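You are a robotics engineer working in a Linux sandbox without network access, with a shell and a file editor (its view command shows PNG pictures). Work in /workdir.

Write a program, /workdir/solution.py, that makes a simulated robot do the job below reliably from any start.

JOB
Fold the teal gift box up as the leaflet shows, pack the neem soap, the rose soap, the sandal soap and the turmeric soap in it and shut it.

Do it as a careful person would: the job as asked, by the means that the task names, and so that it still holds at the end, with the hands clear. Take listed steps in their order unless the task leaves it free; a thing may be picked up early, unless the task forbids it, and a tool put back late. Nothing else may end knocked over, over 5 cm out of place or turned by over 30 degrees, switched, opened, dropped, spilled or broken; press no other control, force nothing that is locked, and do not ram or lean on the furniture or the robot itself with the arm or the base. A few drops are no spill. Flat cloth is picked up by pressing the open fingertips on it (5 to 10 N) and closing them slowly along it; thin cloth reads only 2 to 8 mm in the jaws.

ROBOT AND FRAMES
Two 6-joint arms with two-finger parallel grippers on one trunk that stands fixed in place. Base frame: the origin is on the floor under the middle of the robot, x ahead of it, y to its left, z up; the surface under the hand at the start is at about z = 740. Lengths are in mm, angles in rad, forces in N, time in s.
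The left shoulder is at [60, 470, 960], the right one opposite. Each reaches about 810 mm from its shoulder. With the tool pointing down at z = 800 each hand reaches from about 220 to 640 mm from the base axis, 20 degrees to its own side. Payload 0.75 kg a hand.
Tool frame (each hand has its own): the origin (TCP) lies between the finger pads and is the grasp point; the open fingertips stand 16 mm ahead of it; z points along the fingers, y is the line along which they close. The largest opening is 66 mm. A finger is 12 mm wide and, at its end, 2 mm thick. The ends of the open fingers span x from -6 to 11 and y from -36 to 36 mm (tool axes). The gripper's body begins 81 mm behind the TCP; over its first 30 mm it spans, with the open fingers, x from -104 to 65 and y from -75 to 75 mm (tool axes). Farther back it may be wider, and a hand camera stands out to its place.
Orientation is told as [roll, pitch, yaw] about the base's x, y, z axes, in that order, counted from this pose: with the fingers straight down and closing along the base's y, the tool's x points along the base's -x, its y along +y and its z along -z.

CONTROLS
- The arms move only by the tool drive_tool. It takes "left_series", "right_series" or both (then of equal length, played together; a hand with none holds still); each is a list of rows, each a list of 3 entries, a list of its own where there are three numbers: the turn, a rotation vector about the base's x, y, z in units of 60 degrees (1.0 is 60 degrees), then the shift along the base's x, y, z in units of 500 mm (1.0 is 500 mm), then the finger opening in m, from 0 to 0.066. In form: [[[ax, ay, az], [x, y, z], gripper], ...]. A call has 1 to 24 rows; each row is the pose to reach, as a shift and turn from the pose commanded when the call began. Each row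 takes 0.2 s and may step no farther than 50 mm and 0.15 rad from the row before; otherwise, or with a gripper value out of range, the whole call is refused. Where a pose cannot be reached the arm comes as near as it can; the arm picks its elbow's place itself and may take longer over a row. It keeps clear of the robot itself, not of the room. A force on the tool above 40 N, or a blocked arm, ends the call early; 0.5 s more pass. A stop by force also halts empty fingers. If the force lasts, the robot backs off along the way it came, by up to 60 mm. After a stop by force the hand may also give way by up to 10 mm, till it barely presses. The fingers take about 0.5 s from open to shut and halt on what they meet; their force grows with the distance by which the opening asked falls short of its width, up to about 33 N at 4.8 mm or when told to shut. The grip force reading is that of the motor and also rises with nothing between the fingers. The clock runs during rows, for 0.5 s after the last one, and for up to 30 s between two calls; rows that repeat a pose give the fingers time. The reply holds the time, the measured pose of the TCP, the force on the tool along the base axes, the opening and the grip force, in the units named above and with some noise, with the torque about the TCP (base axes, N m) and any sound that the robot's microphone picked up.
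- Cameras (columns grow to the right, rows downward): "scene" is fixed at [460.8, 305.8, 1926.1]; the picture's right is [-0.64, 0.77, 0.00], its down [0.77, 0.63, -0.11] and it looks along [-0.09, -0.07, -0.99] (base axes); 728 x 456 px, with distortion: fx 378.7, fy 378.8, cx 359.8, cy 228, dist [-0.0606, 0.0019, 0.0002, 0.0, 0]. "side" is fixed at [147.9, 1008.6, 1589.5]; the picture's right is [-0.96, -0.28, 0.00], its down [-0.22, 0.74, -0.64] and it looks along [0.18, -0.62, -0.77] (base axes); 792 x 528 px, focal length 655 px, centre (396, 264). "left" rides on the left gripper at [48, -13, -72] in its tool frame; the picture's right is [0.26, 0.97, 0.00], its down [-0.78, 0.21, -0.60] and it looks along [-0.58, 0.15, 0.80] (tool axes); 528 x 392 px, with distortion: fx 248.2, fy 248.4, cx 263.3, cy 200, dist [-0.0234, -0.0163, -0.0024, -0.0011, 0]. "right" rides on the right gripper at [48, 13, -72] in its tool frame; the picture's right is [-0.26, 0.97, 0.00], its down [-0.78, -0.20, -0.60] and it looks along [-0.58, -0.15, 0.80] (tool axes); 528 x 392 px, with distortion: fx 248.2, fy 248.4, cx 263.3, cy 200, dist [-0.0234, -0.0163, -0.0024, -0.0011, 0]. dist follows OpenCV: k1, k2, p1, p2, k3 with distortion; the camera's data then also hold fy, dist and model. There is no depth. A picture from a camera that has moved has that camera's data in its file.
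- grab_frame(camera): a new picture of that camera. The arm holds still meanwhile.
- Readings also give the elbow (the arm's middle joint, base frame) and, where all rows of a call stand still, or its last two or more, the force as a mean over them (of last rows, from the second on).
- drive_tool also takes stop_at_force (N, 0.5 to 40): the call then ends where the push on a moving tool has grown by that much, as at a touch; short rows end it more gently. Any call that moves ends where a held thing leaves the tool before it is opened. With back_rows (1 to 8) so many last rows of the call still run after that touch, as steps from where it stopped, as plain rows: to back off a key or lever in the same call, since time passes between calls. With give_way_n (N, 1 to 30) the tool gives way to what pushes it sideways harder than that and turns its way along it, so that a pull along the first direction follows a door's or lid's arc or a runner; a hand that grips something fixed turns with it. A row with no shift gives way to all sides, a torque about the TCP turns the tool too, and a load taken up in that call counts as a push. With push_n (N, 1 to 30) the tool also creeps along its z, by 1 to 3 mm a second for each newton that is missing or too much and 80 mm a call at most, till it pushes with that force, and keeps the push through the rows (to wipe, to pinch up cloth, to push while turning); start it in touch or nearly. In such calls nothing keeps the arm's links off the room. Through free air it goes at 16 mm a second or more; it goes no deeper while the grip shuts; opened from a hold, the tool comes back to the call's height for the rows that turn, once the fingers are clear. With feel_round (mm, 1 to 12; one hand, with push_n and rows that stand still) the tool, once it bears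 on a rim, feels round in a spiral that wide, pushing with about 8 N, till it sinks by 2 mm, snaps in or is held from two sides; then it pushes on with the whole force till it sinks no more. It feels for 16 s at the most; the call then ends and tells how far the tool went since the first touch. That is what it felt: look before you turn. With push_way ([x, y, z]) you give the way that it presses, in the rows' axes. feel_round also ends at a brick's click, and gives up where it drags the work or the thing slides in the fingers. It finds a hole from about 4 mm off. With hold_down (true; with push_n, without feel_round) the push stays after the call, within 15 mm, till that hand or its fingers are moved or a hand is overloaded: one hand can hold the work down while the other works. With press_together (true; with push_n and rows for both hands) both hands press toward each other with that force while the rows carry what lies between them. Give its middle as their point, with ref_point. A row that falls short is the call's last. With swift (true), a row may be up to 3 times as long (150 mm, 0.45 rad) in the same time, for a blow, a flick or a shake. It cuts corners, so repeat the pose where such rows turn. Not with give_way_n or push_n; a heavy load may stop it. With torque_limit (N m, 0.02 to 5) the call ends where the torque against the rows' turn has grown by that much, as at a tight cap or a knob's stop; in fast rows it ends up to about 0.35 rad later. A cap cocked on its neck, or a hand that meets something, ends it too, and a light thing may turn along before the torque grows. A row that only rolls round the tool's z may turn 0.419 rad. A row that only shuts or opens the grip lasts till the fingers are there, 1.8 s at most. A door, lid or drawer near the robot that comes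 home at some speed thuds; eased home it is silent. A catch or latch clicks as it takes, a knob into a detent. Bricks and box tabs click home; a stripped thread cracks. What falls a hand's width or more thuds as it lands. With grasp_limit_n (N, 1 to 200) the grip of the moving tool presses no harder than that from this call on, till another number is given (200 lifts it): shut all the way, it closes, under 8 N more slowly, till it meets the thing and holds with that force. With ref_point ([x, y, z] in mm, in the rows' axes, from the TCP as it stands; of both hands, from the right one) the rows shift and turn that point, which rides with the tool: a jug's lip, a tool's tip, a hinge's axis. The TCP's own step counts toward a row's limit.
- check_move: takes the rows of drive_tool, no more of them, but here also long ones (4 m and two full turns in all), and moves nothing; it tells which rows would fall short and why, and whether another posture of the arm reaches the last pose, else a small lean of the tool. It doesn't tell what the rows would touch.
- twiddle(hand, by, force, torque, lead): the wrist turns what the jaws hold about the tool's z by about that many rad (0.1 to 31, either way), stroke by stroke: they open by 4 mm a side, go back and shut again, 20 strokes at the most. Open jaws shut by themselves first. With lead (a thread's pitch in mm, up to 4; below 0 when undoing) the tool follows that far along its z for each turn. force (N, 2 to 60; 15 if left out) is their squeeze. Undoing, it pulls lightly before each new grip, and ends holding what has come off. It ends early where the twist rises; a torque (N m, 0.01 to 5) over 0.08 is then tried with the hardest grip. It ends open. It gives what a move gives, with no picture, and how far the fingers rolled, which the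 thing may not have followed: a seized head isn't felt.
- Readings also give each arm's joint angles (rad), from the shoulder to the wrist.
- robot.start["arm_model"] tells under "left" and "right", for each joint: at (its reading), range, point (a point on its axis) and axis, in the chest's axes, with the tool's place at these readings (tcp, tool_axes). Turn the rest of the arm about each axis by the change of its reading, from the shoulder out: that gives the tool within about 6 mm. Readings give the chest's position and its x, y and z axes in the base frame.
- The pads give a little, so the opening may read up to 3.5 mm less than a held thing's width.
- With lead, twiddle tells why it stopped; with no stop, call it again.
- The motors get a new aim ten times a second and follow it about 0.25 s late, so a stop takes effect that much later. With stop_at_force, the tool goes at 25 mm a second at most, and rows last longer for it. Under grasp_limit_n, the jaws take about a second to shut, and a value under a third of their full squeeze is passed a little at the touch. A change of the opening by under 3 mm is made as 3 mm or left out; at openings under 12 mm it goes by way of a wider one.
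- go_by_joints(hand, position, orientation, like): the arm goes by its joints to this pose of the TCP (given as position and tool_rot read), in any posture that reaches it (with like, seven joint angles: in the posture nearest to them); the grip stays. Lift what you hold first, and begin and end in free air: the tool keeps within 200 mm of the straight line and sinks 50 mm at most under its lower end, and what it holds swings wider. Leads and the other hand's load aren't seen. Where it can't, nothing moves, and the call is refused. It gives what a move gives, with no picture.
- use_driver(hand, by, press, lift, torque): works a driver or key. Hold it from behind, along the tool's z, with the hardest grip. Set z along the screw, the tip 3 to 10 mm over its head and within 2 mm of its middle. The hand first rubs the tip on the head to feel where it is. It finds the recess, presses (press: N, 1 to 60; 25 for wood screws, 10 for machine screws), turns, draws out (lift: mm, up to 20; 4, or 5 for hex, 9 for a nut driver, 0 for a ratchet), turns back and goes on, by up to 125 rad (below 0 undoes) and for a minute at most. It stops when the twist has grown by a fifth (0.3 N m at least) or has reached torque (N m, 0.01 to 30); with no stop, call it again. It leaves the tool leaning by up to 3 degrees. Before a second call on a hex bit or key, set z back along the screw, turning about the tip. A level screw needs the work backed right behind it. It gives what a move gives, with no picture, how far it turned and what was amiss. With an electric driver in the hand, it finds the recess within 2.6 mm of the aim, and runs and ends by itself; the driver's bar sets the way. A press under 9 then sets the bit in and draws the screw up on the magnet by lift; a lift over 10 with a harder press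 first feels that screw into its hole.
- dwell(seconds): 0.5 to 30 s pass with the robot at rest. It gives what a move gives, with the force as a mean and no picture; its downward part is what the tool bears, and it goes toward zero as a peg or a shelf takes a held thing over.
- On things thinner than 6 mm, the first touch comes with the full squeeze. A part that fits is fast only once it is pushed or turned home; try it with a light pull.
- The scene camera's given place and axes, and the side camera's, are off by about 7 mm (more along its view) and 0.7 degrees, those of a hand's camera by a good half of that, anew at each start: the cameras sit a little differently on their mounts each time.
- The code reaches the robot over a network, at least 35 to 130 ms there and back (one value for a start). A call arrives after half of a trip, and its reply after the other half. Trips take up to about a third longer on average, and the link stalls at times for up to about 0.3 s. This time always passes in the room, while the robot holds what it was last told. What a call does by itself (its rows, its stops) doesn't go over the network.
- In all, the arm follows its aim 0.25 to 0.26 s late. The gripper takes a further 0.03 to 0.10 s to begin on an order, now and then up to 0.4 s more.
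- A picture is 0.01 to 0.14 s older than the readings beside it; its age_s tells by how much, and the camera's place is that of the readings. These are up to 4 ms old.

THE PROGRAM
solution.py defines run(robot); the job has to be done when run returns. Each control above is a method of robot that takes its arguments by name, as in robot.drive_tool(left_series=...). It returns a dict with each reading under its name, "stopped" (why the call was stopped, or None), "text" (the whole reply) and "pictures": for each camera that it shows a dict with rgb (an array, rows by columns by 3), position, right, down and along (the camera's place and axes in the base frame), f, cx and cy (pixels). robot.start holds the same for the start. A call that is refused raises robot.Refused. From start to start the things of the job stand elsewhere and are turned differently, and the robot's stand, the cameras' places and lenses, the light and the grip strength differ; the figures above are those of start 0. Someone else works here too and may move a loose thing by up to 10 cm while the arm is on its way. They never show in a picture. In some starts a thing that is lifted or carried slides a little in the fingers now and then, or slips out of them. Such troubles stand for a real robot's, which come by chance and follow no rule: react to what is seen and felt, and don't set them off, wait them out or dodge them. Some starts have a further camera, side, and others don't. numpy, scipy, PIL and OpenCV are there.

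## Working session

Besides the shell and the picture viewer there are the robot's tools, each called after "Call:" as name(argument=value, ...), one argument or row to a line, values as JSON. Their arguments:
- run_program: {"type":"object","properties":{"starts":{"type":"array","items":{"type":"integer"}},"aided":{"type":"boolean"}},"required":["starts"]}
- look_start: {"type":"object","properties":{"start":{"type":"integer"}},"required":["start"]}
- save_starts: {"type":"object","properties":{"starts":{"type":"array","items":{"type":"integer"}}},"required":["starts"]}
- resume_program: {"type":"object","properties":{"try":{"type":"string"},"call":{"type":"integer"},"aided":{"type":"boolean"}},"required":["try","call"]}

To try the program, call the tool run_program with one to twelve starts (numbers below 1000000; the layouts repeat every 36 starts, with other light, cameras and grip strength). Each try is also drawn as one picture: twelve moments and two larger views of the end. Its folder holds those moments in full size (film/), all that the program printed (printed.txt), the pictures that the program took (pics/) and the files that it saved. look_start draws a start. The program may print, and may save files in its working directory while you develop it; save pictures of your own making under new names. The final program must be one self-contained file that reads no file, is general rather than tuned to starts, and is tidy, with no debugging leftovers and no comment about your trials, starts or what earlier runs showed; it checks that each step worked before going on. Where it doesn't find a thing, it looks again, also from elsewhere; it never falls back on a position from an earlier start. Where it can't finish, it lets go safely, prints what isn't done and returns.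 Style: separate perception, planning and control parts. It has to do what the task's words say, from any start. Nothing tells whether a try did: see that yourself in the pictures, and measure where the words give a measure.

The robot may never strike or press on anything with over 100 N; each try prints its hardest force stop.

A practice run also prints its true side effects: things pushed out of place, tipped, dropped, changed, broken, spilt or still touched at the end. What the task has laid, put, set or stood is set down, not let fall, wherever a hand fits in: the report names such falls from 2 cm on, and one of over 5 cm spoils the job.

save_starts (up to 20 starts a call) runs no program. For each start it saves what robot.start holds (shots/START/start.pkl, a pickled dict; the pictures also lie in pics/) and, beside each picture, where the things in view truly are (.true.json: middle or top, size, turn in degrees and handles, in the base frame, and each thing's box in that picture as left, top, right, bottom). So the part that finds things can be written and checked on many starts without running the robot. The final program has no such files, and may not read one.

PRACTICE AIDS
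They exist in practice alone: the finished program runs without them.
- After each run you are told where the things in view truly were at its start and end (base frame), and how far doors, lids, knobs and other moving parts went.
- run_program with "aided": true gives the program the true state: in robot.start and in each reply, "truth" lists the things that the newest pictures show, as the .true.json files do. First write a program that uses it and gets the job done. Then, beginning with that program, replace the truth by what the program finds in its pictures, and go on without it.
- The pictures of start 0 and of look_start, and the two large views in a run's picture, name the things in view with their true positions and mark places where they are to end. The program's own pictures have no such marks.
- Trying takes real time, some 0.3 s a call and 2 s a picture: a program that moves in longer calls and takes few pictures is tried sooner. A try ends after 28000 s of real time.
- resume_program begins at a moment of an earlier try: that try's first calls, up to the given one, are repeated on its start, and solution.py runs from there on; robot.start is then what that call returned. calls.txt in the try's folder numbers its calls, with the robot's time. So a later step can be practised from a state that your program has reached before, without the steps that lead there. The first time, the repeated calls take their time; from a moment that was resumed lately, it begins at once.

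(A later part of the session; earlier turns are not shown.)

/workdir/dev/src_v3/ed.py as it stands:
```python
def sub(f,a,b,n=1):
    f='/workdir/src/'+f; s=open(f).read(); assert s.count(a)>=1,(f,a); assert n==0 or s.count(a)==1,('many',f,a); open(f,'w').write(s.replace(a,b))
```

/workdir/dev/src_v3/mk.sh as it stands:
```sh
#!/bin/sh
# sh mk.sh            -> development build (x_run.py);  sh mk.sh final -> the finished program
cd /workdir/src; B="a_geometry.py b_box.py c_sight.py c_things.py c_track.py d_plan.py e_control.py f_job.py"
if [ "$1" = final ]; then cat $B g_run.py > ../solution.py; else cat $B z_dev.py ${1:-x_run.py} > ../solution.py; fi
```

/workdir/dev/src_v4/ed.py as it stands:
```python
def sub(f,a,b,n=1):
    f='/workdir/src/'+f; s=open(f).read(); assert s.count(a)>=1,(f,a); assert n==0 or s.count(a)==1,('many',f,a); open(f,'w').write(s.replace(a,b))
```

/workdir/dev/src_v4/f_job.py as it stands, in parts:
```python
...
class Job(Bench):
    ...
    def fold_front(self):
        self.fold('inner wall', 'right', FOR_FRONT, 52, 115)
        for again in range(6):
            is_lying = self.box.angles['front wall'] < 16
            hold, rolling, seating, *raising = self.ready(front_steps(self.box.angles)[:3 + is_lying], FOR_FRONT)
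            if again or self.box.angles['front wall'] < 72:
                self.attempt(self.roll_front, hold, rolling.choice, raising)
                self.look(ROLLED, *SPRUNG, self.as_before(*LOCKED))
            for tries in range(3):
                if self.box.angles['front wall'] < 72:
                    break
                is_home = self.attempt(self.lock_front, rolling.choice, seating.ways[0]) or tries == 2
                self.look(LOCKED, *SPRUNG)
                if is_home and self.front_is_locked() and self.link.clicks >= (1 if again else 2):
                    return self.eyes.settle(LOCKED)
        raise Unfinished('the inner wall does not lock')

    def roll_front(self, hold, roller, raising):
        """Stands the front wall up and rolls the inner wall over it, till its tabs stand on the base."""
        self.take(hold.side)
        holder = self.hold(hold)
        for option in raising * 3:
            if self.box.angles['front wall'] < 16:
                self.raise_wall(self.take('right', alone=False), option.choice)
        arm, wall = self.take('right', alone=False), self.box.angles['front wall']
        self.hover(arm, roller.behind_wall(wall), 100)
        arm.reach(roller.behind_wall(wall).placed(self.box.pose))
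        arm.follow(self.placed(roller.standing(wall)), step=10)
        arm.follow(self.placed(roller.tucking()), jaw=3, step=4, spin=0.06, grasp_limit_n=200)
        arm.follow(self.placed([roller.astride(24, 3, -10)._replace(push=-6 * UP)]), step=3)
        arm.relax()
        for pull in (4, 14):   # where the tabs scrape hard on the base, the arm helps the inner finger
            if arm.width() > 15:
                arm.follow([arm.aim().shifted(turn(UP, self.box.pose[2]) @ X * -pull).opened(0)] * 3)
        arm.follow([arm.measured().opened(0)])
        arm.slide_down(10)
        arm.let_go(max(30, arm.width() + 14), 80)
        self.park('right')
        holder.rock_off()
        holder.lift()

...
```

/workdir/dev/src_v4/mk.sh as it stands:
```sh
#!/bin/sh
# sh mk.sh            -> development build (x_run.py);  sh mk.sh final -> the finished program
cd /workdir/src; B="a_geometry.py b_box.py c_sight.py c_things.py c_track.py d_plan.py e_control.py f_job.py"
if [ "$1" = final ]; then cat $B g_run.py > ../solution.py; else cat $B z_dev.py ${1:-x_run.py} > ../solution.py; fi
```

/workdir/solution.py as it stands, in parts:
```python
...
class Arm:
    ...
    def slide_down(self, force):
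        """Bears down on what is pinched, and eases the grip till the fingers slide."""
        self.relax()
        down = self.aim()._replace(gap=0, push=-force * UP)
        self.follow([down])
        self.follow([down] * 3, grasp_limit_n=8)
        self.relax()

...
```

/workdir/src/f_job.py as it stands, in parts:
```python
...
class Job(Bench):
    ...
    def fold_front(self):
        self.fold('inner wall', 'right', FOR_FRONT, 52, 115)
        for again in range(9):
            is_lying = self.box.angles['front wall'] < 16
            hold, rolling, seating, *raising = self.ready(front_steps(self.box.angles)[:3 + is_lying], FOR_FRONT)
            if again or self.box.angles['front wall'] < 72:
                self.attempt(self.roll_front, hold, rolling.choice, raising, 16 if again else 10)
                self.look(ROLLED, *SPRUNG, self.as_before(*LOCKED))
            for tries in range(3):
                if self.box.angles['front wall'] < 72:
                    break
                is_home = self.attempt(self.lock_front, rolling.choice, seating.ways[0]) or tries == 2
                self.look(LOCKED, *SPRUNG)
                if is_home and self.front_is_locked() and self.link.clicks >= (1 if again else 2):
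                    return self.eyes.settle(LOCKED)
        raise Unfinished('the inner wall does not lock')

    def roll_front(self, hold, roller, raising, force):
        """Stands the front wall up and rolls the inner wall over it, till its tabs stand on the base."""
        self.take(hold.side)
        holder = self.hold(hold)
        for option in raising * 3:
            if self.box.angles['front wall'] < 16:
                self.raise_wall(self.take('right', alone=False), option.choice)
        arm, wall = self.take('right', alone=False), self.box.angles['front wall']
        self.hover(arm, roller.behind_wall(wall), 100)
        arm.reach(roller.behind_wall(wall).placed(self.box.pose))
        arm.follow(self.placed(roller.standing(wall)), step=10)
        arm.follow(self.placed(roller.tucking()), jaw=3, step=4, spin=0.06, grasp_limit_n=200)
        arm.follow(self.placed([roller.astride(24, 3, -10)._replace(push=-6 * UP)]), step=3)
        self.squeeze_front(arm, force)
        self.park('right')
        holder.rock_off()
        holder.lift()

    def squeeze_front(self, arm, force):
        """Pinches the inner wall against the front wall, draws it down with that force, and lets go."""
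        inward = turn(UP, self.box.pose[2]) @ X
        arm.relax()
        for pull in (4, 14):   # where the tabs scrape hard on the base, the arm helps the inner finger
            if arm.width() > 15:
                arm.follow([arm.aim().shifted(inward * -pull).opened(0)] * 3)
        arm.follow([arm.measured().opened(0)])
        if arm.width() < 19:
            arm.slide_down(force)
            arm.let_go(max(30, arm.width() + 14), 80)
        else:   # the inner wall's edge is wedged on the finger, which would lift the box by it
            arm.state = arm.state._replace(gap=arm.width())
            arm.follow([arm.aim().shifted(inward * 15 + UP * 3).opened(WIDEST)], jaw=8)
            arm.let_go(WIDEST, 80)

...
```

Call:
resume_program(
  try="124_start1058",
  call=398,
  aided=true,
)

```text
start 1058: the program ran to its end; ended at 1390 s after 300 calls; force stops 2, the hardest at 51 N; side effects: soap dish was pushed out of place; picture: runs/135_start1058/film.png
truly, at the start (base frame, mm): teal gift box middle [406.0, 202.0, 741.0], turned -90.0 degrees; neem soap middle [447.0, -41.0, 754.0], turned -78.0 degrees; teal gift box inside top [407.0, 202.0, 743.0], turned -90.0 degrees; rose soap middle [364.0, -55.0, 754.0], turned -83.0 degrees; sandal soap middle [464.0, -143.0, 754.0], turned -85.0 degrees; turmeric soap middle [381.0, -157.0, 754.0], turned -79.0 degrees; guest soap tray middle [414.0, -99.0, 747.0], turned -171.0 degrees; teal gift box front wall middle [315.0, 202.0, 741.0], turned to -0.0 degrees (shut 90.0, open 0.0); teal gift box wall top middle [288.0, 203.0, 741.0], turned to -0.0 degrees (shut 90.0, open 0.0); teal gift box inner wall middle [261.0, 203.0, 741.0], turned to -0.0 degrees (shut 90.0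, open 0.0); teal gift box right front ear middle [313.0, 77.0, 741.0], turned to -0.0 degrees (shut 90.0, open 0.0); teal gift box right side middle [405.0, 76.0, 741.0], turned to 0.0 degrees (shut 90.0, open 0.0); teal gift box left front ear middle [314.0, 328.0, 741.0], turned to -0.0 degrees (shut 90.0, open 0.0); teal gift box back wall middle [497.0, 201.0, 741.0], turned to -0.0 degrees (shut 90.0, open 0.0); teal gift box left side middle [406.0, 328.0, 741.0], turned to 0.0 degrees (shut 90.0, open 0.0); teal gift box right back ear middle [495.0, 76.0, 741.0], turned to 0.0 degrees (shut 90.0, open 0.0)
truly, at the end (base frame, mm): teal gift box middle [348.0, -13.0, 742.0], turned 11.0 degrees; neem soap middle [645.0, -199.0, 754.0], turned -78.0 degrees; teal gift box inside top [348.0, -11.0, 743.0], turned 11.0 degrees; rose soap middle [563.0, -212.0, 754.0], turned -83.0 degrees; sandal soap middle [662.0, -301.0, 754.0], turned -85.0 degrees; turmeric soap middle [579.0, -315.0, 754.0], turned -79.0 degrees; guest soap tray middle [612.0, -257.0, 747.0], turned -171.0 degrees; teal gift box wall top middle [360.0, -75.0, 790.0], turned to 84.5 degrees (shut 90.0, open 0.0); teal gift box lid flap middle [301.0, 240.0, 742.0], turned to 0.0 degrees (shut 90.0, open 0.0); teal gift box front wall middle [360.0, -79.0, 766.0], turned to 89.4 degrees (shut 90.0, open 0.0); teal gift box inner wall middle [359.0, -72.0, 767.0], turned to 94.6 degrees (shut 90.0, open 0.0); teal gift box left front ear middle [288.0, -89.0, 766.0], turned to 89.6 degrees (shut 90.0, open 0.0); teal gift box lid middle [315.0, 160.0, 742.0], turned to 0.1 degrees (shut 90.0, open 0.0); teal gift box left lid wing middle [202.0, 142.0, 742.0], turned to 0.0 degrees (shut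 90.0, open 0.0); teal gift box right side middle [448.0, 6.0, 766.0], turned to 88.9 degrees (shut 90.0, open 0.0); teal gift box right lid wing middle [428.0, 184.0, 742.0], turned to 0.3 degrees (shut 90.0, open 0.0)
truly, parts that move: teal gift box front wall turns from 90 (shut) to 0 (open) degrees: -0 at the start, -0 to 90.6 on the way, 89.4 at the end; teal gift box wall top turns from 90 (shut) to 0 (open) degrees: -0 at the start, -0 to 84.5 on the way, 84.5 at the end; teal gift box inner wall turns from 90 (shut) to 0 (open) degrees: -0 at the start, -0 to 127.2 on the way, 94.6 at the end; teal gift box right front ear turns from 90 (shut) to 0 (open) degrees: -0 at the start, -0 to 93.3 on the way, 89.6 at the end; teal gift box right side turns from 90 (shut) to 0 (open) degrees: 0 at the start, 0 to 88.9 on the way, 88.9 at the end; teal gift box left front ear turns from 90 (shut) to 0 (open) degrees: -0 at the start, -0 to 93.3 on the way, 89.6 at the end; teal gift box back wall turns from 90 (shut) to 0 (open) degrees: -0 at the start, -0.1 to 1.3 on the way, -0.1 at the end; teal gift box left side turns from 90 (shut) to 0 (open) degrees: 0 at the start, 0 to 88.9 on the way, 88.9 at the end
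-9.094947017729283e-16, -1.3073986337985843e-15, -4.320099833421409e-15], 0.03]], [0.974, 0.834, 0.0, 1.3, -0.133, 1.1, 0.838], [359.9, -71.5, 759.3])
  !! 628 ['r']  ["right hand out of reach, approached as far as the arm can: row 1 (row 1: the arm can't take that p [0 0 1]
   blocked in squeeze_front out of reach
   blocked in roll_front out of reach
  free_hands
636 t1274 look [341 -12 100] e [-5.4  2.  -0.1] 354/2  fw=60(52) wt=-14(51) iw=125(66) 3.6s
  roll_front
   touch left -0.8 err [0.9, 0.7, 0.5]
  squeeze_front
      655 slid r err [0. 0. 0.] w 11.7/0 g 8.4 F [-3.  2. 27.] | [-5. -9.  1.]
   stop 656 stopped in row 4 (right hand): the force on the tool passed  holder F [-3  4 21] -> [-2  4  2]
  !! 656 ['r'] stopped in row 4 (right hand): the force on the tool passed its limit  [] [0 0 2]
   again 657 ['l3'] [-4  0 20]
   blocked in squeeze_front stopped in row 4 (right hand): the force on the to
   blocked in roll_front stopped in row 4 (right hand): the force on the to
  free_hands
665 t1330 look [344  -7 100] e [-5.7  0.7 -0. ] 341/1  fw=84(90) wt=66(72) iw=96(106) 3.3s
  lock_front
   pinch 8.4 20.9
      673 slid r err [0. 0. 0.] w 8.4/0 g 20.3 F [ 2. -1. 20.] | [ 0. -6.  0.] wt=74 iw=106
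   REACH ["right hand out of reach, approached as far as the arm can: row 1 (row 1: the arm can't take that pose from this posture; short by 0.0 mm and 0.052 rad)"] ([[[1.6405074614410394e-15, -1.1871680273359829e-15, -7.348082908860754e-16], [1.7053025658242404e-15, 1.4495071809506043e-15, 1.5916157281026244e-15], 0.008666666666666666], [[1.6433792181405748e-15, -1.1834078579062853e-15, -7.37264795344759e-16], [1.7053025658242404e-15, 1.4495071809506043e-15, 1.5916157281026244e-15], 0.017333333333333333], [[1.6433792181405748e-15, -1.1834078579062853e-15, -7.37264795344759e-16], [1.7053025658242404e-15, 1.4495071809506043e-15, 1.5916157281026244e-15], 0.026]], [0.939, 0.766, 0.0, 1.389, -0.016, 0.941, 0.714], [363.9, -59.8, 770.0])
  !! 674 ['r']  ["right hand out of reach, approached as far as the arm can: row 1 (row 1: the arm can't take that p [0 0 0]
   blocked in lock_front out of reach
  free_hands
679 t1354 look [343  -7 100] e [-5.4  1.6 -0.1] 327/1  fw=84(90) wt=81(75) iw=87(104) 2.0s
  lock_front
   pinch 8.8 9.1
      687 slid r err [0. 0. 0.] w 8.8/0 g 8.7 F [ 10. -12.   5.] | [-5. -5.  0.] wt=76 iw=104
  !! 692 ['r']  ['heard: click, click'] [ 5  8 25]
698 t1390 look [342 -11 100] e [-6.   1.4  0. ] 352/4  fw=87(89) wt=91(84) iw=89(95) 3.0s
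```

```bash
cd /workdir; cut -c1-210 runs/135_start1058/log.txt | grep -v touch | head -70; grep REACH runs/135_start1058/log.txt | cut -c1-200
```

```text
resumed 124_start1058 398
  squeeze_front
      403 L1913 r err [-7. -2.  0.] w 65.8/66 g 0.0 F [-18.  10.   9.] | [-4.  2. -1.] fw=76 wt=51 iw=66 ls=87 lfe=88 lbe=85 rs=88 rfe=88 rbe=84
      407 let go tips [-5.7, 81.5, 59.3, 71.1] r err [-6.  4. -9.] w 65.8/66 g 0.0 F [-1. -0. -8.] | [-3.  2. -1.] fw=51 lfe=86 rfe=85
attempt True
414 t841 look [334 -38  95] e [-5.2  1.   0.1] 353/2  fw=49(51) wt=32(50) iw=85(64) 3.9s
== locking the front wall
  roll_front
  squeeze_front
      433 slid r err [0. 0. 0.] w 11.0/0 g 8.7 F [ 6. -7. 18.] | [-3. -7.  1.] fw=90 wt=70 iw=110 lfe=90 rfe=90
   REACH ["right hand out of reach, approached as far as the arm can: row 1 (row 1: the arm can't take that pose from this posture; short by 0.0 mm and 0.052 rad)"] ([[[-5.281472820034166e-16, 5.084184433140521
  !! 434 ['r']  ["right hand out of reach, approached as far as the arm can: row 1 (row 1: the arm can't take that p [0 1 2]
   blocked in squeeze_front out of reach
   blocked in roll_front out of reach
  free_hands
443 t896 look [335 -32  95] e [-5.8  1.4 -0.1] 391/15  fw=54(52) wt=13(51) iw=104(66) 3.2s
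  roll_front
  squeeze_front
      462 slid r err [0. 0. 0.] w 11.7/0 g 8.6 F [-9.  6. 16.] | [-2. -8.  1.]
471 t951 look [337 -32  96] e [-5.3  1.3 -0.2] 367/2  fw=57(52) wt=10(52) iw=104(66) 2.6s
  roll_front
  squeeze_front
      490 slid r err [0. 0. 0.] w 11.9/0 g 9.4 F [-11.   8.  22.] | [-2. -8.  1.]
   REACH ["right hand out of reach, approached as far as the arm can: row 1 (row 1: the arm can't take that pose from this posture; short by 0.0 mm and 0.052 rad)"] ([[[1.3783086957121301e-15, -1.13464339800132
  !! 491 ['r']  ["right hand out of reach, approached as far as the arm can: row 1 (row 1: the arm can't take that p [0 2 0]
   blocked in squeeze_front out of reach
   blocked in roll_front out of reach
  free_hands
500 t1005 look [336 -26  96] e [-5.   1.4 -0.2] 363/3  fw=55(52) wt=7(51) iw=109(66) 3.4s
  roll_front
  squeeze_front
      519 slid r err [0. 0. 0.] w 11.4/0 g 9.1 F [-9.  5. 20.] | [-3. -8.  1.]
   REACH ["right hand out of reach, approached as far as the arm can: row 1 (row 1: the arm can't take that pose from this posture; short by 0.0 mm and 0.052 rad)"] ([[[-1.0886199583380607e-15, 8.75016571631875
  !! 520 ['r']  ["right hand out of reach, approached as far as the arm can: row 1 (row 1: the arm can't take that p [0 0 1]
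   blocked in squeeze_front out of reach
   blocked in roll_front out of reach
  free_hands
529 t1061 look [337 -22  97] e [-5.4  2.  -0.1] 358/3  fw=58(52) wt=-6(51) iw=119(66) 3.5s
  roll_front
  squeeze_front
      547 slid r err [0. 0. 0.] w 11.4/0 g 8.5 F [ 4. -8.  9.] | [-6. -8.  1.]
556 t1114 look [339 -25  97] e [-5.4  1.1 -0.3] 365/2  fw=57(53) wt=-5(52) iw=120(66) 3.7s
  roll_front
  squeeze_front
   stop 571 stopped in row 2 (left hand): the force on the tool passed i holder F [-3  3 21] -> [-2  2  1]
  !! 571 ['r'] stopped in row 2 (left hand): the force on the tool passed its limit a [] [ -3 -12   3]
   again 572 ['l3'] [-4  5 22]
   blocked in squeeze_front stopped in row 2 (left hand): the force on the too
   blocked in roll_front stopped in row 2 (left hand): the force on the too
  free_hands
580 t1165 look [340 -19  98] e [-5.6  2.1 -0.4] 345/3  fw=59(52) wt=-13(52) iw=123(65) 3.5s
  roll_front
  squeeze_front
      599 slid r err [0. 0. 0.] w 12.1/0 g 8.8 F [-9.  7. 21.] | [-3. -8.  1.]
   REACH ["right hand out of reach, approached as far as the arm can: row 1 (row 1: the arm can't take that pose from this posture; short by 0.0 mm and 0.052 rad)"] ([[[2.8157523449048583e-15, -1.89159802162726
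  !! 600 ['r']  ["right hand out of reach, approached as far as the arm can: row 1 (row 1: the arm can't take that p [0 0 1]
   blocked in squeeze_front out of reach
   blocked in roll_front out of reach
  free_hands
608 t1220 look [341 -17  99] e [-5.8  1.7 -0.2] 351/2  fw=60(53) wt=-12(51) iw=123(66) 2.6s
  roll_front
  squeeze_front
      627 slid r err [0. 0. 0.] w 11.2/0 g 8.7 F [-1. -1. 24.] | [-2. -8.  1.]
   REACH ["right hand out of reach, approached as far as the arm can: row 1 (row 1: the arm can't take that pose from this posture; short by 0.0 mm and 0.052 rad)"] ([[[-2.314657385779958e-15, 1.592812389403163
  !! 628 ['r']  ["right hand out of reach, approached as far as the arm can: row 1 (row 1: the arm can't take that p [0 0 1]
   blocked in squeeze_front out of reach
   blocked in roll_front out of reach
  free_hands
636 t1274 look [341 -12 100] e [-5.4  2.  -0.1] 354/2  fw=60(52) wt=-14(51) iw=125(66) 3.6s
  roll_front
   REACH ["right hand out of reach, approached as far as the arm can: row 1 (row 1: the arm can't take that pose from this posture; short by 0.0 mm and 0.052 rad)"] ([[[-5.281472820034166e-16, 5.08418
   REACH ["right hand out of reach, approached as far as the arm can: row 1 (row 1: the arm can't take that pose from this posture; short by 0.0 mm and 0.052 rad)"] ([[[1.3783086957121301e-15, -1.1346
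   REACH ["right hand out of reach, approached as far as the arm can: row 1 (row 1: the arm can't take that pose from this posture; short by 0.0 mm and 0.052 rad)"] ([[[-1.0886199583380607e-15, 8.7501
   REACH ["right hand out of reach, approached as far as the arm can: row 1 (row 1: the arm can't take that pose from this posture; short by 0.0 mm and 0.052 rad)"] ([[[2.8157523449048583e-15, -1.8915
   REACH ["right hand out of reach, approached as far as the arm can: row 1 (row 1: the arm can't take that pose from this posture; short by 0.0 mm and 0.052 rad)"] ([[[-2.314657385779958e-15, 1.59281
   REACH ["right hand out of reach, approached as far as the arm can: row 1 (row 1: the arm can't take that pose from this posture; short by 0.0 mm and 0.052 rad)"] ([[[1.6405074614410394e-15, -1.1871
```

```bash
cd /workdir/src && python3 - <<'EOF'
from ed import sub
sub('f_job.py', "rolling.choice, raising, 16 if again else 10)", "rolling.choice, raising)")
sub('f_job.py', "def roll_front(self, hold, roller, raising, force):", "def roll_front(self, hold, roller, raising):")
sub('f_job.py', "self.squeeze_front(arm, force)", "self.squeeze_front(arm)")
sub('f_job.py', '''    def squeeze_front(self, arm, force):
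        """Pinches the inner wall against the front wall, draws it down with that force, and lets go."""''', '''    def squeeze_front(self, arm):
        """Pinches the inner wall against the front wall, draws it down, and lets go."""''')
sub('f_job.py', "arm.slide_down(force)", "arm.slide_down(10)")
EOF
sh mk.sh final && python3 -m py_compile ../solution.py && diff ../dev/final_v4.py ../solution.py; python3 -m pyflakes ../solution.py 2>&1 | head -5; cp ../solution.py ../dev/final_v5.py; rm -rf ../dev/src_v5; cp -r . ../dev/src_v5
```

```text
1867c1867
<         for again in range(6):
---
>         for again in range(9):
1894a1895,1902
>         self.squeeze_front(arm)
>         self.park('right')
>         holder.rock_off()
>         holder.lift()
> 
>     def squeeze_front(self, arm):
>         """Pinches the inner wall against the front wall, draws it down, and lets go."""
>         inward = turn(UP, self.box.pose[2]) @ X
1898c1906
<                 arm.follow([arm.aim().shifted(turn(UP, self.box.pose[2]) @ X * -pull).opened(0)] * 3)
---
>                 arm.follow([arm.aim().shifted(inward * -pull).opened(0)] * 3)
1900,1904c1908,1914
<         arm.slide_down(10)
<         arm.let_go(max(30, arm.width() + 14), 80)
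<         self.park('right')
<         holder.rock_off()
<         holder.lift()
---
>         if arm.width() < 19:
>             arm.slide_down(10)
>             arm.let_go(max(30, arm.width() + 14), 80)
>         else:   # the inner wall's edge is wedged on the finger, which would lift the box by it
>             arm.state = arm.state._replace(gap=arm.width())
>             arm.follow([arm.aim().shifted(inward * 15 + UP * 3).opened(WIDEST)], jaw=8)
>             arm.let_go(WIDEST, 80)
python3.13: No module named pyflakes
```

Call:
run_program(
  starts=[1064,1065,1066,1067,1068,1069,1070,1071,1072,1073],
  aided=false,
)

```text
start 1064: the program ran to its end; ended at 1611 s after 771 calls; force stops 1, the hardest at 40 N; side effects: none; picture: runs/136_start1064/film.png
truly, at the start (base frame, mm): teal gift box middle [309.0, 156.0, 741.0], turned -83.0 degrees; neem soap middle [359.0, -136.0, 754.0], turned -44.0 degrees; teal gift box inside top [311.0, 156.0, 743.0], turned -83.0 degrees; rose soap middle [298.0, -193.0, 754.0], turned -49.0 degrees; sandal soap middle [430.0, -212.0, 754.0], turned -51.0 degrees; turmeric soap middle [369.0, -270.0, 754.0], turned -45.0 degrees; guest soap tray middle [364.0, -203.0, 747.0], turned -137.0 degrees; teal gift box right side middle [326.0, 31.0, 741.0], turned to 0.0 degrees (shut 90.0, open 0.0); teal gift box back wall middle [399.0, 167.0, 741.0], turned to -0.0 degrees (shut 90.0, open 0.0); teal gift box right back ear middle [415.0, 43.0, 741.0], turned to 0.0 degrees (shut 90.0, open 0.0); teal gift box front wall middle [219.0, 144.0, 741.0], turned to -0.0 degrees (shut 90.0, open 0.0); teal gift box right front ear middle [234.0, 19.0, 741.0], turned to -0.0 degrees (shut 90.0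, open 0.0); teal gift box wall top middle [192.0, 140.0, 741.0], turned to -0.0 degrees (shut 90.0, open 0.0); teal gift box lid middle [484.0, 178.0, 741.0], turned to -0.0 degrees (shut 90.0, open 0.0); teal gift box inner wall middle [166.0, 137.0, 741.0], turned to -0.0 degrees (shut 90.0, open 0.0); teal gift box right lid wing middle [502.0, 65.0, 741.0], turned to 0.0 degrees (shut 90.0, open 0.0)
truly, at the end (base frame, mm): teal gift box middle [350.0, 39.0, 741.0], turned 4.0 degrees; neem soap middle [309.0, 19.0, 753.0], turned 4.0 degrees; teal gift box inside top [350.0, 41.0, 743.0], turned 4.0 degrees; rose soap middle [388.0, 25.0, 753.0], turned -177.0 degrees; sandal soap middle [304.0, 72.0, 753.0], turned 4.0 degrees; turmeric soap middle [386.0, 79.0, 753.0], turned -178.0 degrees; guest soap tray middle [358.0, -204.0, 747.0], turned -138.0 degrees; teal gift box wall top middle [354.0, -24.0, 789.0], turned to 94.8 degrees (shut 90.0, open 0.0); teal gift box right front ear middle [426.0, -20.0, 766.0], turned to 89.6 degrees (shut 90.0, open 0.0); box leaflet middle [520.0, 615.0, 873.0], turned -90.0 degrees; teal gift box front wall middle [355.0, -27.0, 766.0], turned to 89.4 degrees (shut 90.0, open 0.0); teal gift box inner wall middle [354.0, -20.0, 765.0], turned to 84.4 degrees (shut 90.0, open 0.0); teal gift box lid flap middle [354.0, -17.0, 769.0], turned to 89.0 degrees (shut 90.0, open 0.0); teal gift box left back ear middle [272.0, 98.0, 766.0], turned to 89.5 degrees (shut 90.0, open 0.0); teal gift box back wall middle [346.0, 106.0, 766.0], turned to 89.3 degrees (shut 90.0, open 0.0); teal gift box left front ear middle [282.0, -28.0, 766.0], turned to 89.6 degrees (shut 90.0, open 0.0)
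truly, parts that move: teal gift box right side turns from 90 (shut) to 0 (open) degrees: 0 at the start, 0 to 144.7 on the way, 90 at the end; teal gift box back wall turns from 90 (shut) to 0 (open) degrees: -0 at the start, -0.6 to 90.5 on the way, 89.3 at the end; teal gift box right back ear turns from 90 (shut) to 0 (open) degrees: 0 at the start, -24.4 to 149.2 on the way, 89.8 at the end; teal gift box front wall turns from 90 (shut) to 0 (open) degrees: -0 at the start, -0.2 to 90.5 on the way, 89.4 at the end; teal gift box right front ear turns from 90 (shut) to 0 (open) degrees: -0 at the start, -24.4 to 148.3 on the way, 89.6 at the end; teal gift box wall top turns from 90 (shut) to 0 (open) degrees: -0 at the start, -0.2 to 106.5 on the way, 94.8 at the end; teal gift box lid turns from 90 (shut) to 0 (open) degrees: -0 at the start, -0.1 to 91 on the way, 91 at the end; teal gift box inner wall turns from 90 (shut) to 0 (open) degrees: -0 at the start, -3.3 to 110.7 on the way, 84.4 at the end
The box is folded, packed and shut.

start 1065: the program ran to its end; ended at 1602 s after 770 calls; force stops 1, the hardest at 40 N; side effects: none; picture: runs/136_start1065/film.png
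truly, at the start (base frame, mm): teal gift box middle [366.0, 105.0, 741.0], turned -83.0 degrees; neem soap middle [398.0, -183.0, 754.0], turned -22.0 degrees; teal gift box inside top [368.0, 106.0, 743.0], turned -83.0 degrees; rose soap middle [362.0, -259.0, 754.0], turned -27.0 degrees; sandal soap middle [492.0, -227.0, 754.0], turned -29.0 degrees; turmeric soap middle [456.0, -303.0, 754.0], turned -23.0 degrees; teal gift box front wall middle [276.0, 95.0, 741.0], turned to -0.0 degrees (shut 90.0, open 0.0); teal gift box right side middle [380.0, -19.0, 741.0], turned to 0.0 degrees (shut 90.0, open 0.0); teal gift box wall top middle [249.0, 92.0, 741.0], turned to -0.0 degrees (shut 90.0, open 0.0); teal gift box right front ear middle [288.0, -30.0, 741.0], turned to -0.0 degrees (shut 90.0, open 0.0); teal gift box back wall middle [456.0, 116.0, 741.0], turned to -0.0 degrees (shut 90.0, open 0.0); teal gift box inner wall middle [222.0, 89.0, 741.0], turned to -0.0 degrees (shut 90.0, open 0.0); teal gift box right back ear middle [470.0, -9.0, 741.0], turned to 0.0 degrees (shut 90.0, open 0.0); teal gift box left side middle [352.0, 230.0, 741.0], turned to 0.0 degrees (shut 90.0, open 0.0); teal gift box left front ear middle [260.0, 220.0, 741.0], turned to -0.0 degrees (shut 90.0, open 0.0); teal gift box lid middle [541.0, 125.0, 741.0], turned to -0.0 degrees (shut 90.0, open 0.0)
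truly, at the end (base frame, mm): teal gift box middle [346.0, -5.0, 741.0], turned -21.0 degrees; neem soap middle [299.0, -9.0, 753.0], turned -21.0 degrees; teal gift box inside top [346.0, -4.0, 743.0], turned -21.0 degrees; rose soap middle [374.0, -41.0, 753.0], turned 160.0 degrees; sandal soap middle [320.0, 42.0, 753.0], turned 159.0 degrees; turmeric soap middle [395.0, 9.0, 753.0], turned 158.0 degrees; guest soap tray middle [430.0, -249.0, 747.0], turned -116.0 degrees; teal gift box right front ear middle [390.0, -91.0, 765.0], turned to 89.6 degrees (shut 90.0, open 0.0); teal gift box wall top middle [323.0, -65.0, 789.0], turned to 94.2 degrees (shut 90.0, open 0.0); teal gift box right side middle [440.0, -42.0, 766.0], turned to 90.2 degrees (shut 90.0, open 0.0); teal gift box right lid wing middle [437.0, -37.0, 771.0], turned to 90.5 degrees (shut 90.0, open 0.0); teal gift box front wall middle [322.0, -68.0, 766.0], turned to 89.4 degrees (shut 90.0, open 0.0); teal gift box inner wall middle [324.0, -61.0, 765.0], turned to 84.9 degrees (shut 90.0, open 0.0); teal gift box lid flap middle [325.0, -58.0, 769.0], turned to 88.2 degrees (shut 90.0, open 0.0); teal gift box lid middle [348.0, 0.0, 789.0], turned to 91.7 degrees (shut 90.0, open 0.0); teal gift box left front ear middle [255.0, -38.0, 766.0], turned to 89.6 degrees (shut 90.0, open 0.0)
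truly, parts that move: teal gift box front wall turns from 90 (shut) to 0 (open) degrees: -0 at the start, -7.2 to 90.6 on the way, 89.4 at the end; teal gift box right side turns from 90 (shut) to 0 (open) degrees: 0 at the start, 0 to 147 on the way, 90.2 at the end; teal gift box wall top turns from 90 (shut) to 0 (open) degrees: -0 at the start, -0.1 to 105.6 on the way, 94.2 at the end; teal gift box right front ear turns from 90 (shut) to 0 (open) degrees: -0 at the start, -25.1 to 148.6 on the way, 89.6 at the end; teal gift box back wall turns from 90 (shut) to 0 (open) degrees: -0 at the start, -0.4 to 90.5 on the way, 90.2 at the end; teal gift box inner wall turns from 90 (shut) to 0 (open) degrees: -0 at the start, -3.3 to 111.3 on the way, 84.9 at the end; teal gift box right back ear turns from 90 (shut) to 0 (open) degrees: 0 at the start, -25.4 to 149.8 on the way, 89.5 at the end; teal gift box left side turns from 90 (shut) to 0 (open) degrees: 0 at the start, 0 to 144.1 on the way, 89.7 at the end
The box is folded, packed and shut.

start 1066: the program ran to its end; ended at 1629 s after 762 calls; force stops 1, the hardest at 40 N; side effects: none; picture: runs/136_start1066/film.png
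truly, at the start (base frame, mm): teal gift box middle [402.0, 149.0, 741.0], turned -81.0 degrees; neem soap middle [512.0, -225.0, 754.0], turned 121.0 degrees; teal gift box inside top [404.0, 149.0, 743.0], turned -81.0 degrees; rose soap middle [586.0, -185.0, 754.0], turned 116.0 degrees; sandal soap middle [463.0, -133.0, 754.0], turned 114.0 degrees; turmeric soap middle [536.0, -93.0, 754.0], turned 120.0 degrees; teal gift box front wall middle [313.0, 135.0, 741.0], turned to -0.0 degrees (shut 90.0, open 0.0); teal gift box wall top middle [286.0, 131.0, 741.0], turned to -0.0 degrees (shut 90.0, open 0.0); teal gift box inner wall middle [259.0, 127.0, 741.0], turned to -0.0 degrees (shut 90.0, open 0.0); guest soap tray middle [524.0, -159.0, 747.0], turned 28.0 degrees; teal gift box right front ear middle [330.0, 11.0, 741.0], turned to -0.0 degrees (shut 90.0, open 0.0); teal gift box right side middle [421.0, 25.0, 741.0], turned to 0.0 degrees (shut 90.0, open 0.0); teal gift box left front ear middle [292.0, 259.0, 741.0], turned to -0.0 degrees (shut 90.0, open 0.0); teal gift box left side middle [383.0, 273.0, 741.0], turned to 0.0 degrees (shut 90.0, open 0.0); teal gift box back wall middle [492.0, 163.0, 741.0], turned to -0.0 degrees (shut 90.0, open 0.0); teal gift box right back ear middle [510.0, 39.0, 741.0], turned to 0.0 degrees (shut 90.0, open 0.0)
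truly, at the end (base frame, mm): teal gift box middle [358.0, 18.0, 741.0], turned 2.0 degrees; neem soap middle [319.0, -2.0, 753.0], turned -178.0 degrees; teal gift box inside top [358.0, 20.0, 743.0], turned 2.0 degrees; rose soap middle [400.0, -2.0, 753.0], turned 2.0 degrees; sandal soap middle [314.0, 52.0, 753.0], turned 4.0 degrees; turmeric soap middle [399.0, 54.0, 753.0], turned 1.0 degrees; guest soap tray middle [541.0, -157.0, 747.0], turned 29.0 degrees; teal gift box wall top middle [360.0, -45.0, 789.0], turned to 92.0 degrees (shut 90.0, open 0.0); teal gift box right front ear middle [433.0, -42.0, 766.0], turned to 89.6 degrees (shut 90.0, open 0.0); teal gift box front wall middle [361.0, -49.0, 766.0], turned to 89.4 degrees (shut 90.0, open 0.0); teal gift box inner wall middle [360.0, -41.0, 766.0], turned to 87.2 degrees (shut 90.0, open 0.0); teal gift box lid flap middle [360.0, -38.0, 767.0], turned to 88.0 degrees (shut 90.0, open 0.0); teal gift box left front ear middle [288.0, -48.0, 766.0], turned to 89.6 degrees (shut 90.0, open 0.0); teal gift box left back ear middle [281.0, 78.0, 766.0], turned to 89.5 degrees (shut 90.0, open 0.0); teal gift box back wall middle [355.0, 85.0, 766.0], turned to 89.1 degrees (shut 90.0, open 0.0); teal gift box right side middle [459.0, 22.0, 766.0], turned to 89.4 degrees (shut 90.0, open 0.0)
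truly, parts that move: teal gift box front wall turns from 90 (shut) to 0 (open) degrees: -0 at the start, -2 to 90.5 on the way, 89.4 at the end; teal gift box wall top turns from 90 (shut) to 0 (open) degrees: -0 at the start, -0.1 to 108.3 on the way, 92 at the end; teal gift box inner wall turns from 90 (shut) to 0 (open) degrees: -0 at the start, -1.9 to 109.5 on the way, 87.2 at the end; teal gift box right front ear turns from 90 (shut) to 0 (open) degrees: -0 at the start, -27.9 to 149 on the way, 89.6 at the end; teal gift box right side turns from 90 (shut) to 0 (open) degrees: 0 at the start, 0 to 146.6 on the way, 89.4 at the end; teal gift box left front ear turns from 90 (shut) to 0 (open) degrees: -0 at the start, -17.1 to 151.4 on the way, 89.6 at the end; teal gift box left side turns from 90 (shut) to 0 (open) degrees: 0 at the start, 0 to 142.2 on the way, 89.4 at the end; teal gift box back wall turns from 90 (shut) to 0 (open) degrees: -0 at the start, -0.6 to 90.5 on the way, 89.1 at the end
The box is folded, packed and shut.

start 1067: the program ran to its end; ended at 1607 s after 782 calls; force stops 0; side effects: none; picture: runs/136_start1067/film.png
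truly, at the start (base frame, mm): teal gift box middle [417.0, 279.0, 741.0], turned -90.0 degrees; neem soap middle [566.0, -66.0, 754.0], turned -131.0 degrees; teal gift box inside top [418.0, 279.0, 743.0], turned -90.0 degrees; rose soap middle [506.0, -8.0, 754.0], turned -136.0 degrees; sandal soap middle [494.0, -141.0, 754.0], turned -138.0 degrees; turmeric soap middle [433.0, -82.0, 754.0], turned -132.0 degrees; guest soap tray middle [500.0, -74.0, 747.0], turned 136.0 degrees; teal gift box right front ear middle [324.0, 154.0, 741.0], turned to -0.0 degrees (shut 90.0, open 0.0); teal gift box right side middle [416.0, 153.0, 741.0], turned to 0.0 degrees (shut 90.0, open 0.0); teal gift box inner wall middle [272.0, 279.0, 741.0], turned to -0.0 degrees (shut 90.0, open 0.0); teal gift box wall top middle [298.0, 279.0, 741.0], turned to -0.0 degrees (shut 90.0, open 0.0); teal gift box front wall middle [326.0, 279.0, 741.0], turned to -0.0 degrees (shut 90.0, open 0.0); teal gift box right back ear middle [506.0, 153.0, 741.0], turned to 0.0 degrees (shut 90.0, open 0.0); teal gift box right lid wing middle [595.0, 163.0, 741.0], turned to 0.0 degrees (shut 90.0, open 0.0); teal gift box left front ear middle [325.0, 405.0, 741.0], turned to -0.0 degrees (shut 90.0, open 0.0); teal gift box back wall middle [507.0, 279.0, 741.0], turned to -0.0 degrees (shut 90.0, open 0.0)
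truly, at the end (base frame, mm): teal gift box middle [414.0, 182.0, 741.0], turned -19.0 degrees; neem soap middle [371.0, 173.0, 753.0], turned 162.0 degrees; teal gift box inside top [415.0, 183.0, 743.0], turned -19.0 degrees; rose soap middle [450.0, 148.0, 753.0], turned -20.0 degrees; sandal soap middle [385.0, 227.0, 753.0], turned -18.0 degrees; turmeric soap middle [463.0, 202.0, 753.0], turned -19.0 degrees; teal gift box left back ear middle [364.0, 266.0, 766.0], turned to 89.4 degrees (shut 90.0, open 0.0); teal gift box left lid wing middle [323.0, 217.0, 771.0], turned to 87.8 degrees (shut 90.0, open 0.0); teal gift box left side middle [318.0, 214.0, 766.0], turned to 89.7 degrees (shut 90.0, open 0.0); guest soap tray middle [492.0, -79.0, 747.0], turned 136.0 degrees; teal gift box back wall middle [436.0, 246.0, 766.0], turned to 87.4 degrees (shut 90.0, open 0.0); teal gift box lid middle [417.0, 188.0, 789.0], turned to 92.8 degrees (shut 90.0, open 0.0); teal gift box left front ear middle [325.0, 145.0, 766.0], turned to 89.6 degrees (shut 90.0, open 0.0); teal gift box wall top middle [394.0, 121.0, 789.0], turned to 93.8 degrees (shut 90.0, open 0.0); teal gift box lid flap middle [397.0, 129.0, 769.0], turned to 86.8 degrees (shut 90.0, open 0.0); teal gift box right back ear middle [505.0, 218.0, 766.0], turned to 89.4 degrees (shut 90.0, open 0.0)
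truly, parts that move: teal gift box right front ear turns from 90 (shut) to 0 (open) degrees: -0 at the start, -27 to 149.1 on the way, 89.6 at the end; teal gift box right side turns from 90 (shut) to 0 (open) degrees: 0 at the start, 0 to 145.9 on the way, 89.8 at the end; teal gift box inner wall turns from 90 (shut) to 0 (open) degrees: -0 at the start, -3.2 to 110.5 on the way, 85.4 at the end; teal gift box wall top turns from 90 (shut) to 0 (open) degrees: -0 at the start, -0.1 to 107.6 on the way, 93.8 at the end; teal gift box front wall turns from 90 (shut) to 0 (open) degrees: -0 at the start, -0.4 to 90.5 on the way, 89.4 at the end; teal gift box right back ear turns from 90 (shut) to 0 (open) degrees: 0 at the start, -26.9 to 148.9 on the way, 89.4 at the end; teal gift box right lid wing turns from 90 (shut) to 0 (open) degrees: 0 at the start, 0 to 155.3 on the way, 90.8 at the end; teal gift box left front ear turns from 90 (shut) to 0 (open) degrees: -0 at the start, -36.1 to 150.8 on the way, 89.6 at the end
The box is folded, packed and shut.

start 1068: the program ran to its end; ended at 1801 s after 849 calls; force stops 1, the hardest at 40 N; side effects: none; picture: runs/136_start1068/film.png
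truly, at the start (base frame, mm): teal gift box middle [373.0, 129.0, 741.0], turned -86.0 degrees; neem soap middle [536.0, -227.0, 754.0], turned 141.0 degrees; teal gift box inside top [375.0, 129.0, 743.0], turned -86.0 degrees; rose soap middle [593.0, -165.0, 754.0], turned 136.0 degrees; sandal soap middle [459.0, -158.0, 754.0], turned 134.0 degrees; turmeric soap middle [515.0, -95.0, 754.0], turned 140.0 degrees; guest soap tray middle [526.0, -161.0, 747.0], turned 48.0 degrees; teal gift box front wall middle [283.0, 122.0, 741.0], turned to -0.0 degrees (shut 90.0, open 0.0); teal gift box wall top middle [256.0, 120.0, 741.0], turned to -0.0 degrees (shut 90.0, open 0.0); teal gift box inner wall middle [229.0, 118.0, 741.0], turned to -0.0 degrees (shut 90.0, open 0.0); teal gift box right front ear middle [291.0, -4.0, 741.0], turned to -0.0 degrees (shut 90.0, open 0.0); teal gift box right side middle [383.0, 3.0, 741.0], turned to 0.0 degrees (shut 90.0, open 0.0); teal gift box right back ear middle [473.0, 10.0, 741.0], turned to 0.0 degrees (shut 90.0, open 0.0); teal gift box left front ear middle [272.0, 247.0, 741.0], turned to -0.0 degrees (shut 90.0, open 0.0); teal gift box back wall middle [464.0, 135.0, 741.0], turned to -0.0 degrees (shut 90.0, open 0.0); teal gift box left side middle [364.0, 254.0, 741.0], turned to 0.0 degrees (shut 90.0, open 0.0)
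truly, at the end (base frame, mm): teal gift box middle [351.0, 26.0, 741.0], turned 2.0 degrees; neem soap middle [311.0, 7.0, 753.0], turned -176.0 degrees; teal gift box inside top [351.0, 28.0, 743.0], turned 2.0 degrees; rose soap middle [396.0, 7.0, 753.0], turned 2.0 degrees; sandal soap middle [308.0, 63.0, 753.0], turned -176.0 degrees; turmeric soap middle [389.0, 64.0, 753.0], turned 2.0 degrees; guest soap tray middle [532.0, -156.0, 747.0], turned 48.0 degrees; teal gift box wall top middle [354.0, -37.0, 789.0], turned to 91.3 degrees (shut 90.0, open 0.0); teal gift box right front ear middle [426.0, -34.0, 766.0], turned to 89.6 degrees (shut 90.0, open 0.0); teal gift box front wall middle [354.0, -41.0, 766.0], turned to 89.4 degrees (shut 90.0, open 0.0); teal gift box inner wall middle [353.0, -34.0, 766.0], turned to 87.9 degrees (shut 90.0, open 0.0); teal gift box lid flap middle [353.0, -29.0, 768.0], turned to 86.3 degrees (shut 90.0, open 0.0); box leaflet middle [570.0, 565.0, 873.0], turned -90.0 degrees; teal gift box left front ear middle [281.0, -40.0, 766.0], turned to 89.6 degrees (shut 90.0, open 0.0); teal gift box left back ear middle [274.0, 86.0, 766.0], turned to 89.4 degrees (shut 90.0, open 0.0); teal gift box back wall middle [348.0, 94.0, 766.0], turned to 87.4 degrees (shut 90.0, open 0.0)
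truly, parts that move: teal gift box front wall turns from 90 (shut) to 0 (open) degrees: -0 at the start, -3.8 to 90.6 on the way, 89.4 at the end; teal gift box wall top turns from 90 (shut) to 0 (open) degrees: -0 at the start, -0.1 to 109.6 on the way, 91.3 at the end; teal gift box inner wall turns from 90 (shut) to 0 (open) degrees: -0 at the start, -2.8 to 106.8 on the way, 87.9 at the end; teal gift box right front ear turns from 90 (shut) to 0 (open) degrees: -0 at the start, -24.2 to 148.1 on the way, 89.6 at the end; teal gift box right side turns from 90 (shut) to 0 (open) degrees: 0 at the start, 0 to 144.8 on the way, 89.4 at the end; teal gift box right back ear turns from 90 (shut) to 0 (open) degrees: 0 at the start, -24.1 to 150.5 on the way, 89.4 at the end; teal gift box left front ear turns from 90 (shut) to 0 (open) degrees: -0 at the start, -43.2 to 149.9 on the way, 89.6 at the end; teal gift box back wall turns from 90 (shut) to 0 (open) degrees: -0 at the start, -0.6 to 90.5 on the way, 87.4 at the end
The box is folded, packed and shut.

start 1069: the program ran to its end; ended at 1430 s after 673 calls; force stops 0; side effects: none; picture: runs/136_start1069/film.png
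truly, at the start (base frame, mm): teal gift box middle [324.0, 86.0, 741.0], turned -86.0 degrees; neem soap middle [350.0, -369.0, 754.0], turned 112.0 degrees; teal gift box inside top [326.0, 86.0, 743.0], turned -86.0 degrees; rose soap middle [430.0, -342.0, 754.0], turned 107.0 degrees; sandal soap middle [316.0, -271.0, 754.0], turned 105.0 degrees; turmeric soap middle [395.0, -243.0, 754.0], turned 111.0 degrees; teal gift box right side middle [332.0, -39.0, 741.0], turned to 0.0 degrees (shut 90.0, open 0.0); guest soap tray middle [373.0, -306.0, 747.0], turned 19.0 degrees; teal gift box right front ear middle [240.0, -45.0, 741.0], turned to -0.0 degrees (shut 90.0, open 0.0); teal gift box front wall middle [234.0, 81.0, 741.0], turned to -0.0 degrees (shut 90.0, open 0.0); teal gift box wall top middle [206.0, 79.0, 741.0], turned to -0.0 degrees (shut 90.0, open 0.0); teal gift box right back ear middle [422.0, -33.0, 741.0], turned to 0.0 degrees (shut 90.0, open 0.0); teal gift box inner wall middle [180.0, 77.0, 741.0], turned to -0.0 degrees (shut 90.0, open 0.0); teal gift box back wall middle [415.0, 92.0, 741.0], turned to -0.0 degrees (shut 90.0, open 0.0); teal gift box right lid wing middle [510.0, -17.0, 741.0], turned to 0.0 degrees (shut 90.0, open 0.0); teal gift box left side middle [317.0, 212.0, 741.0], turned to 0.0 degrees (shut 90.0, open 0.0)
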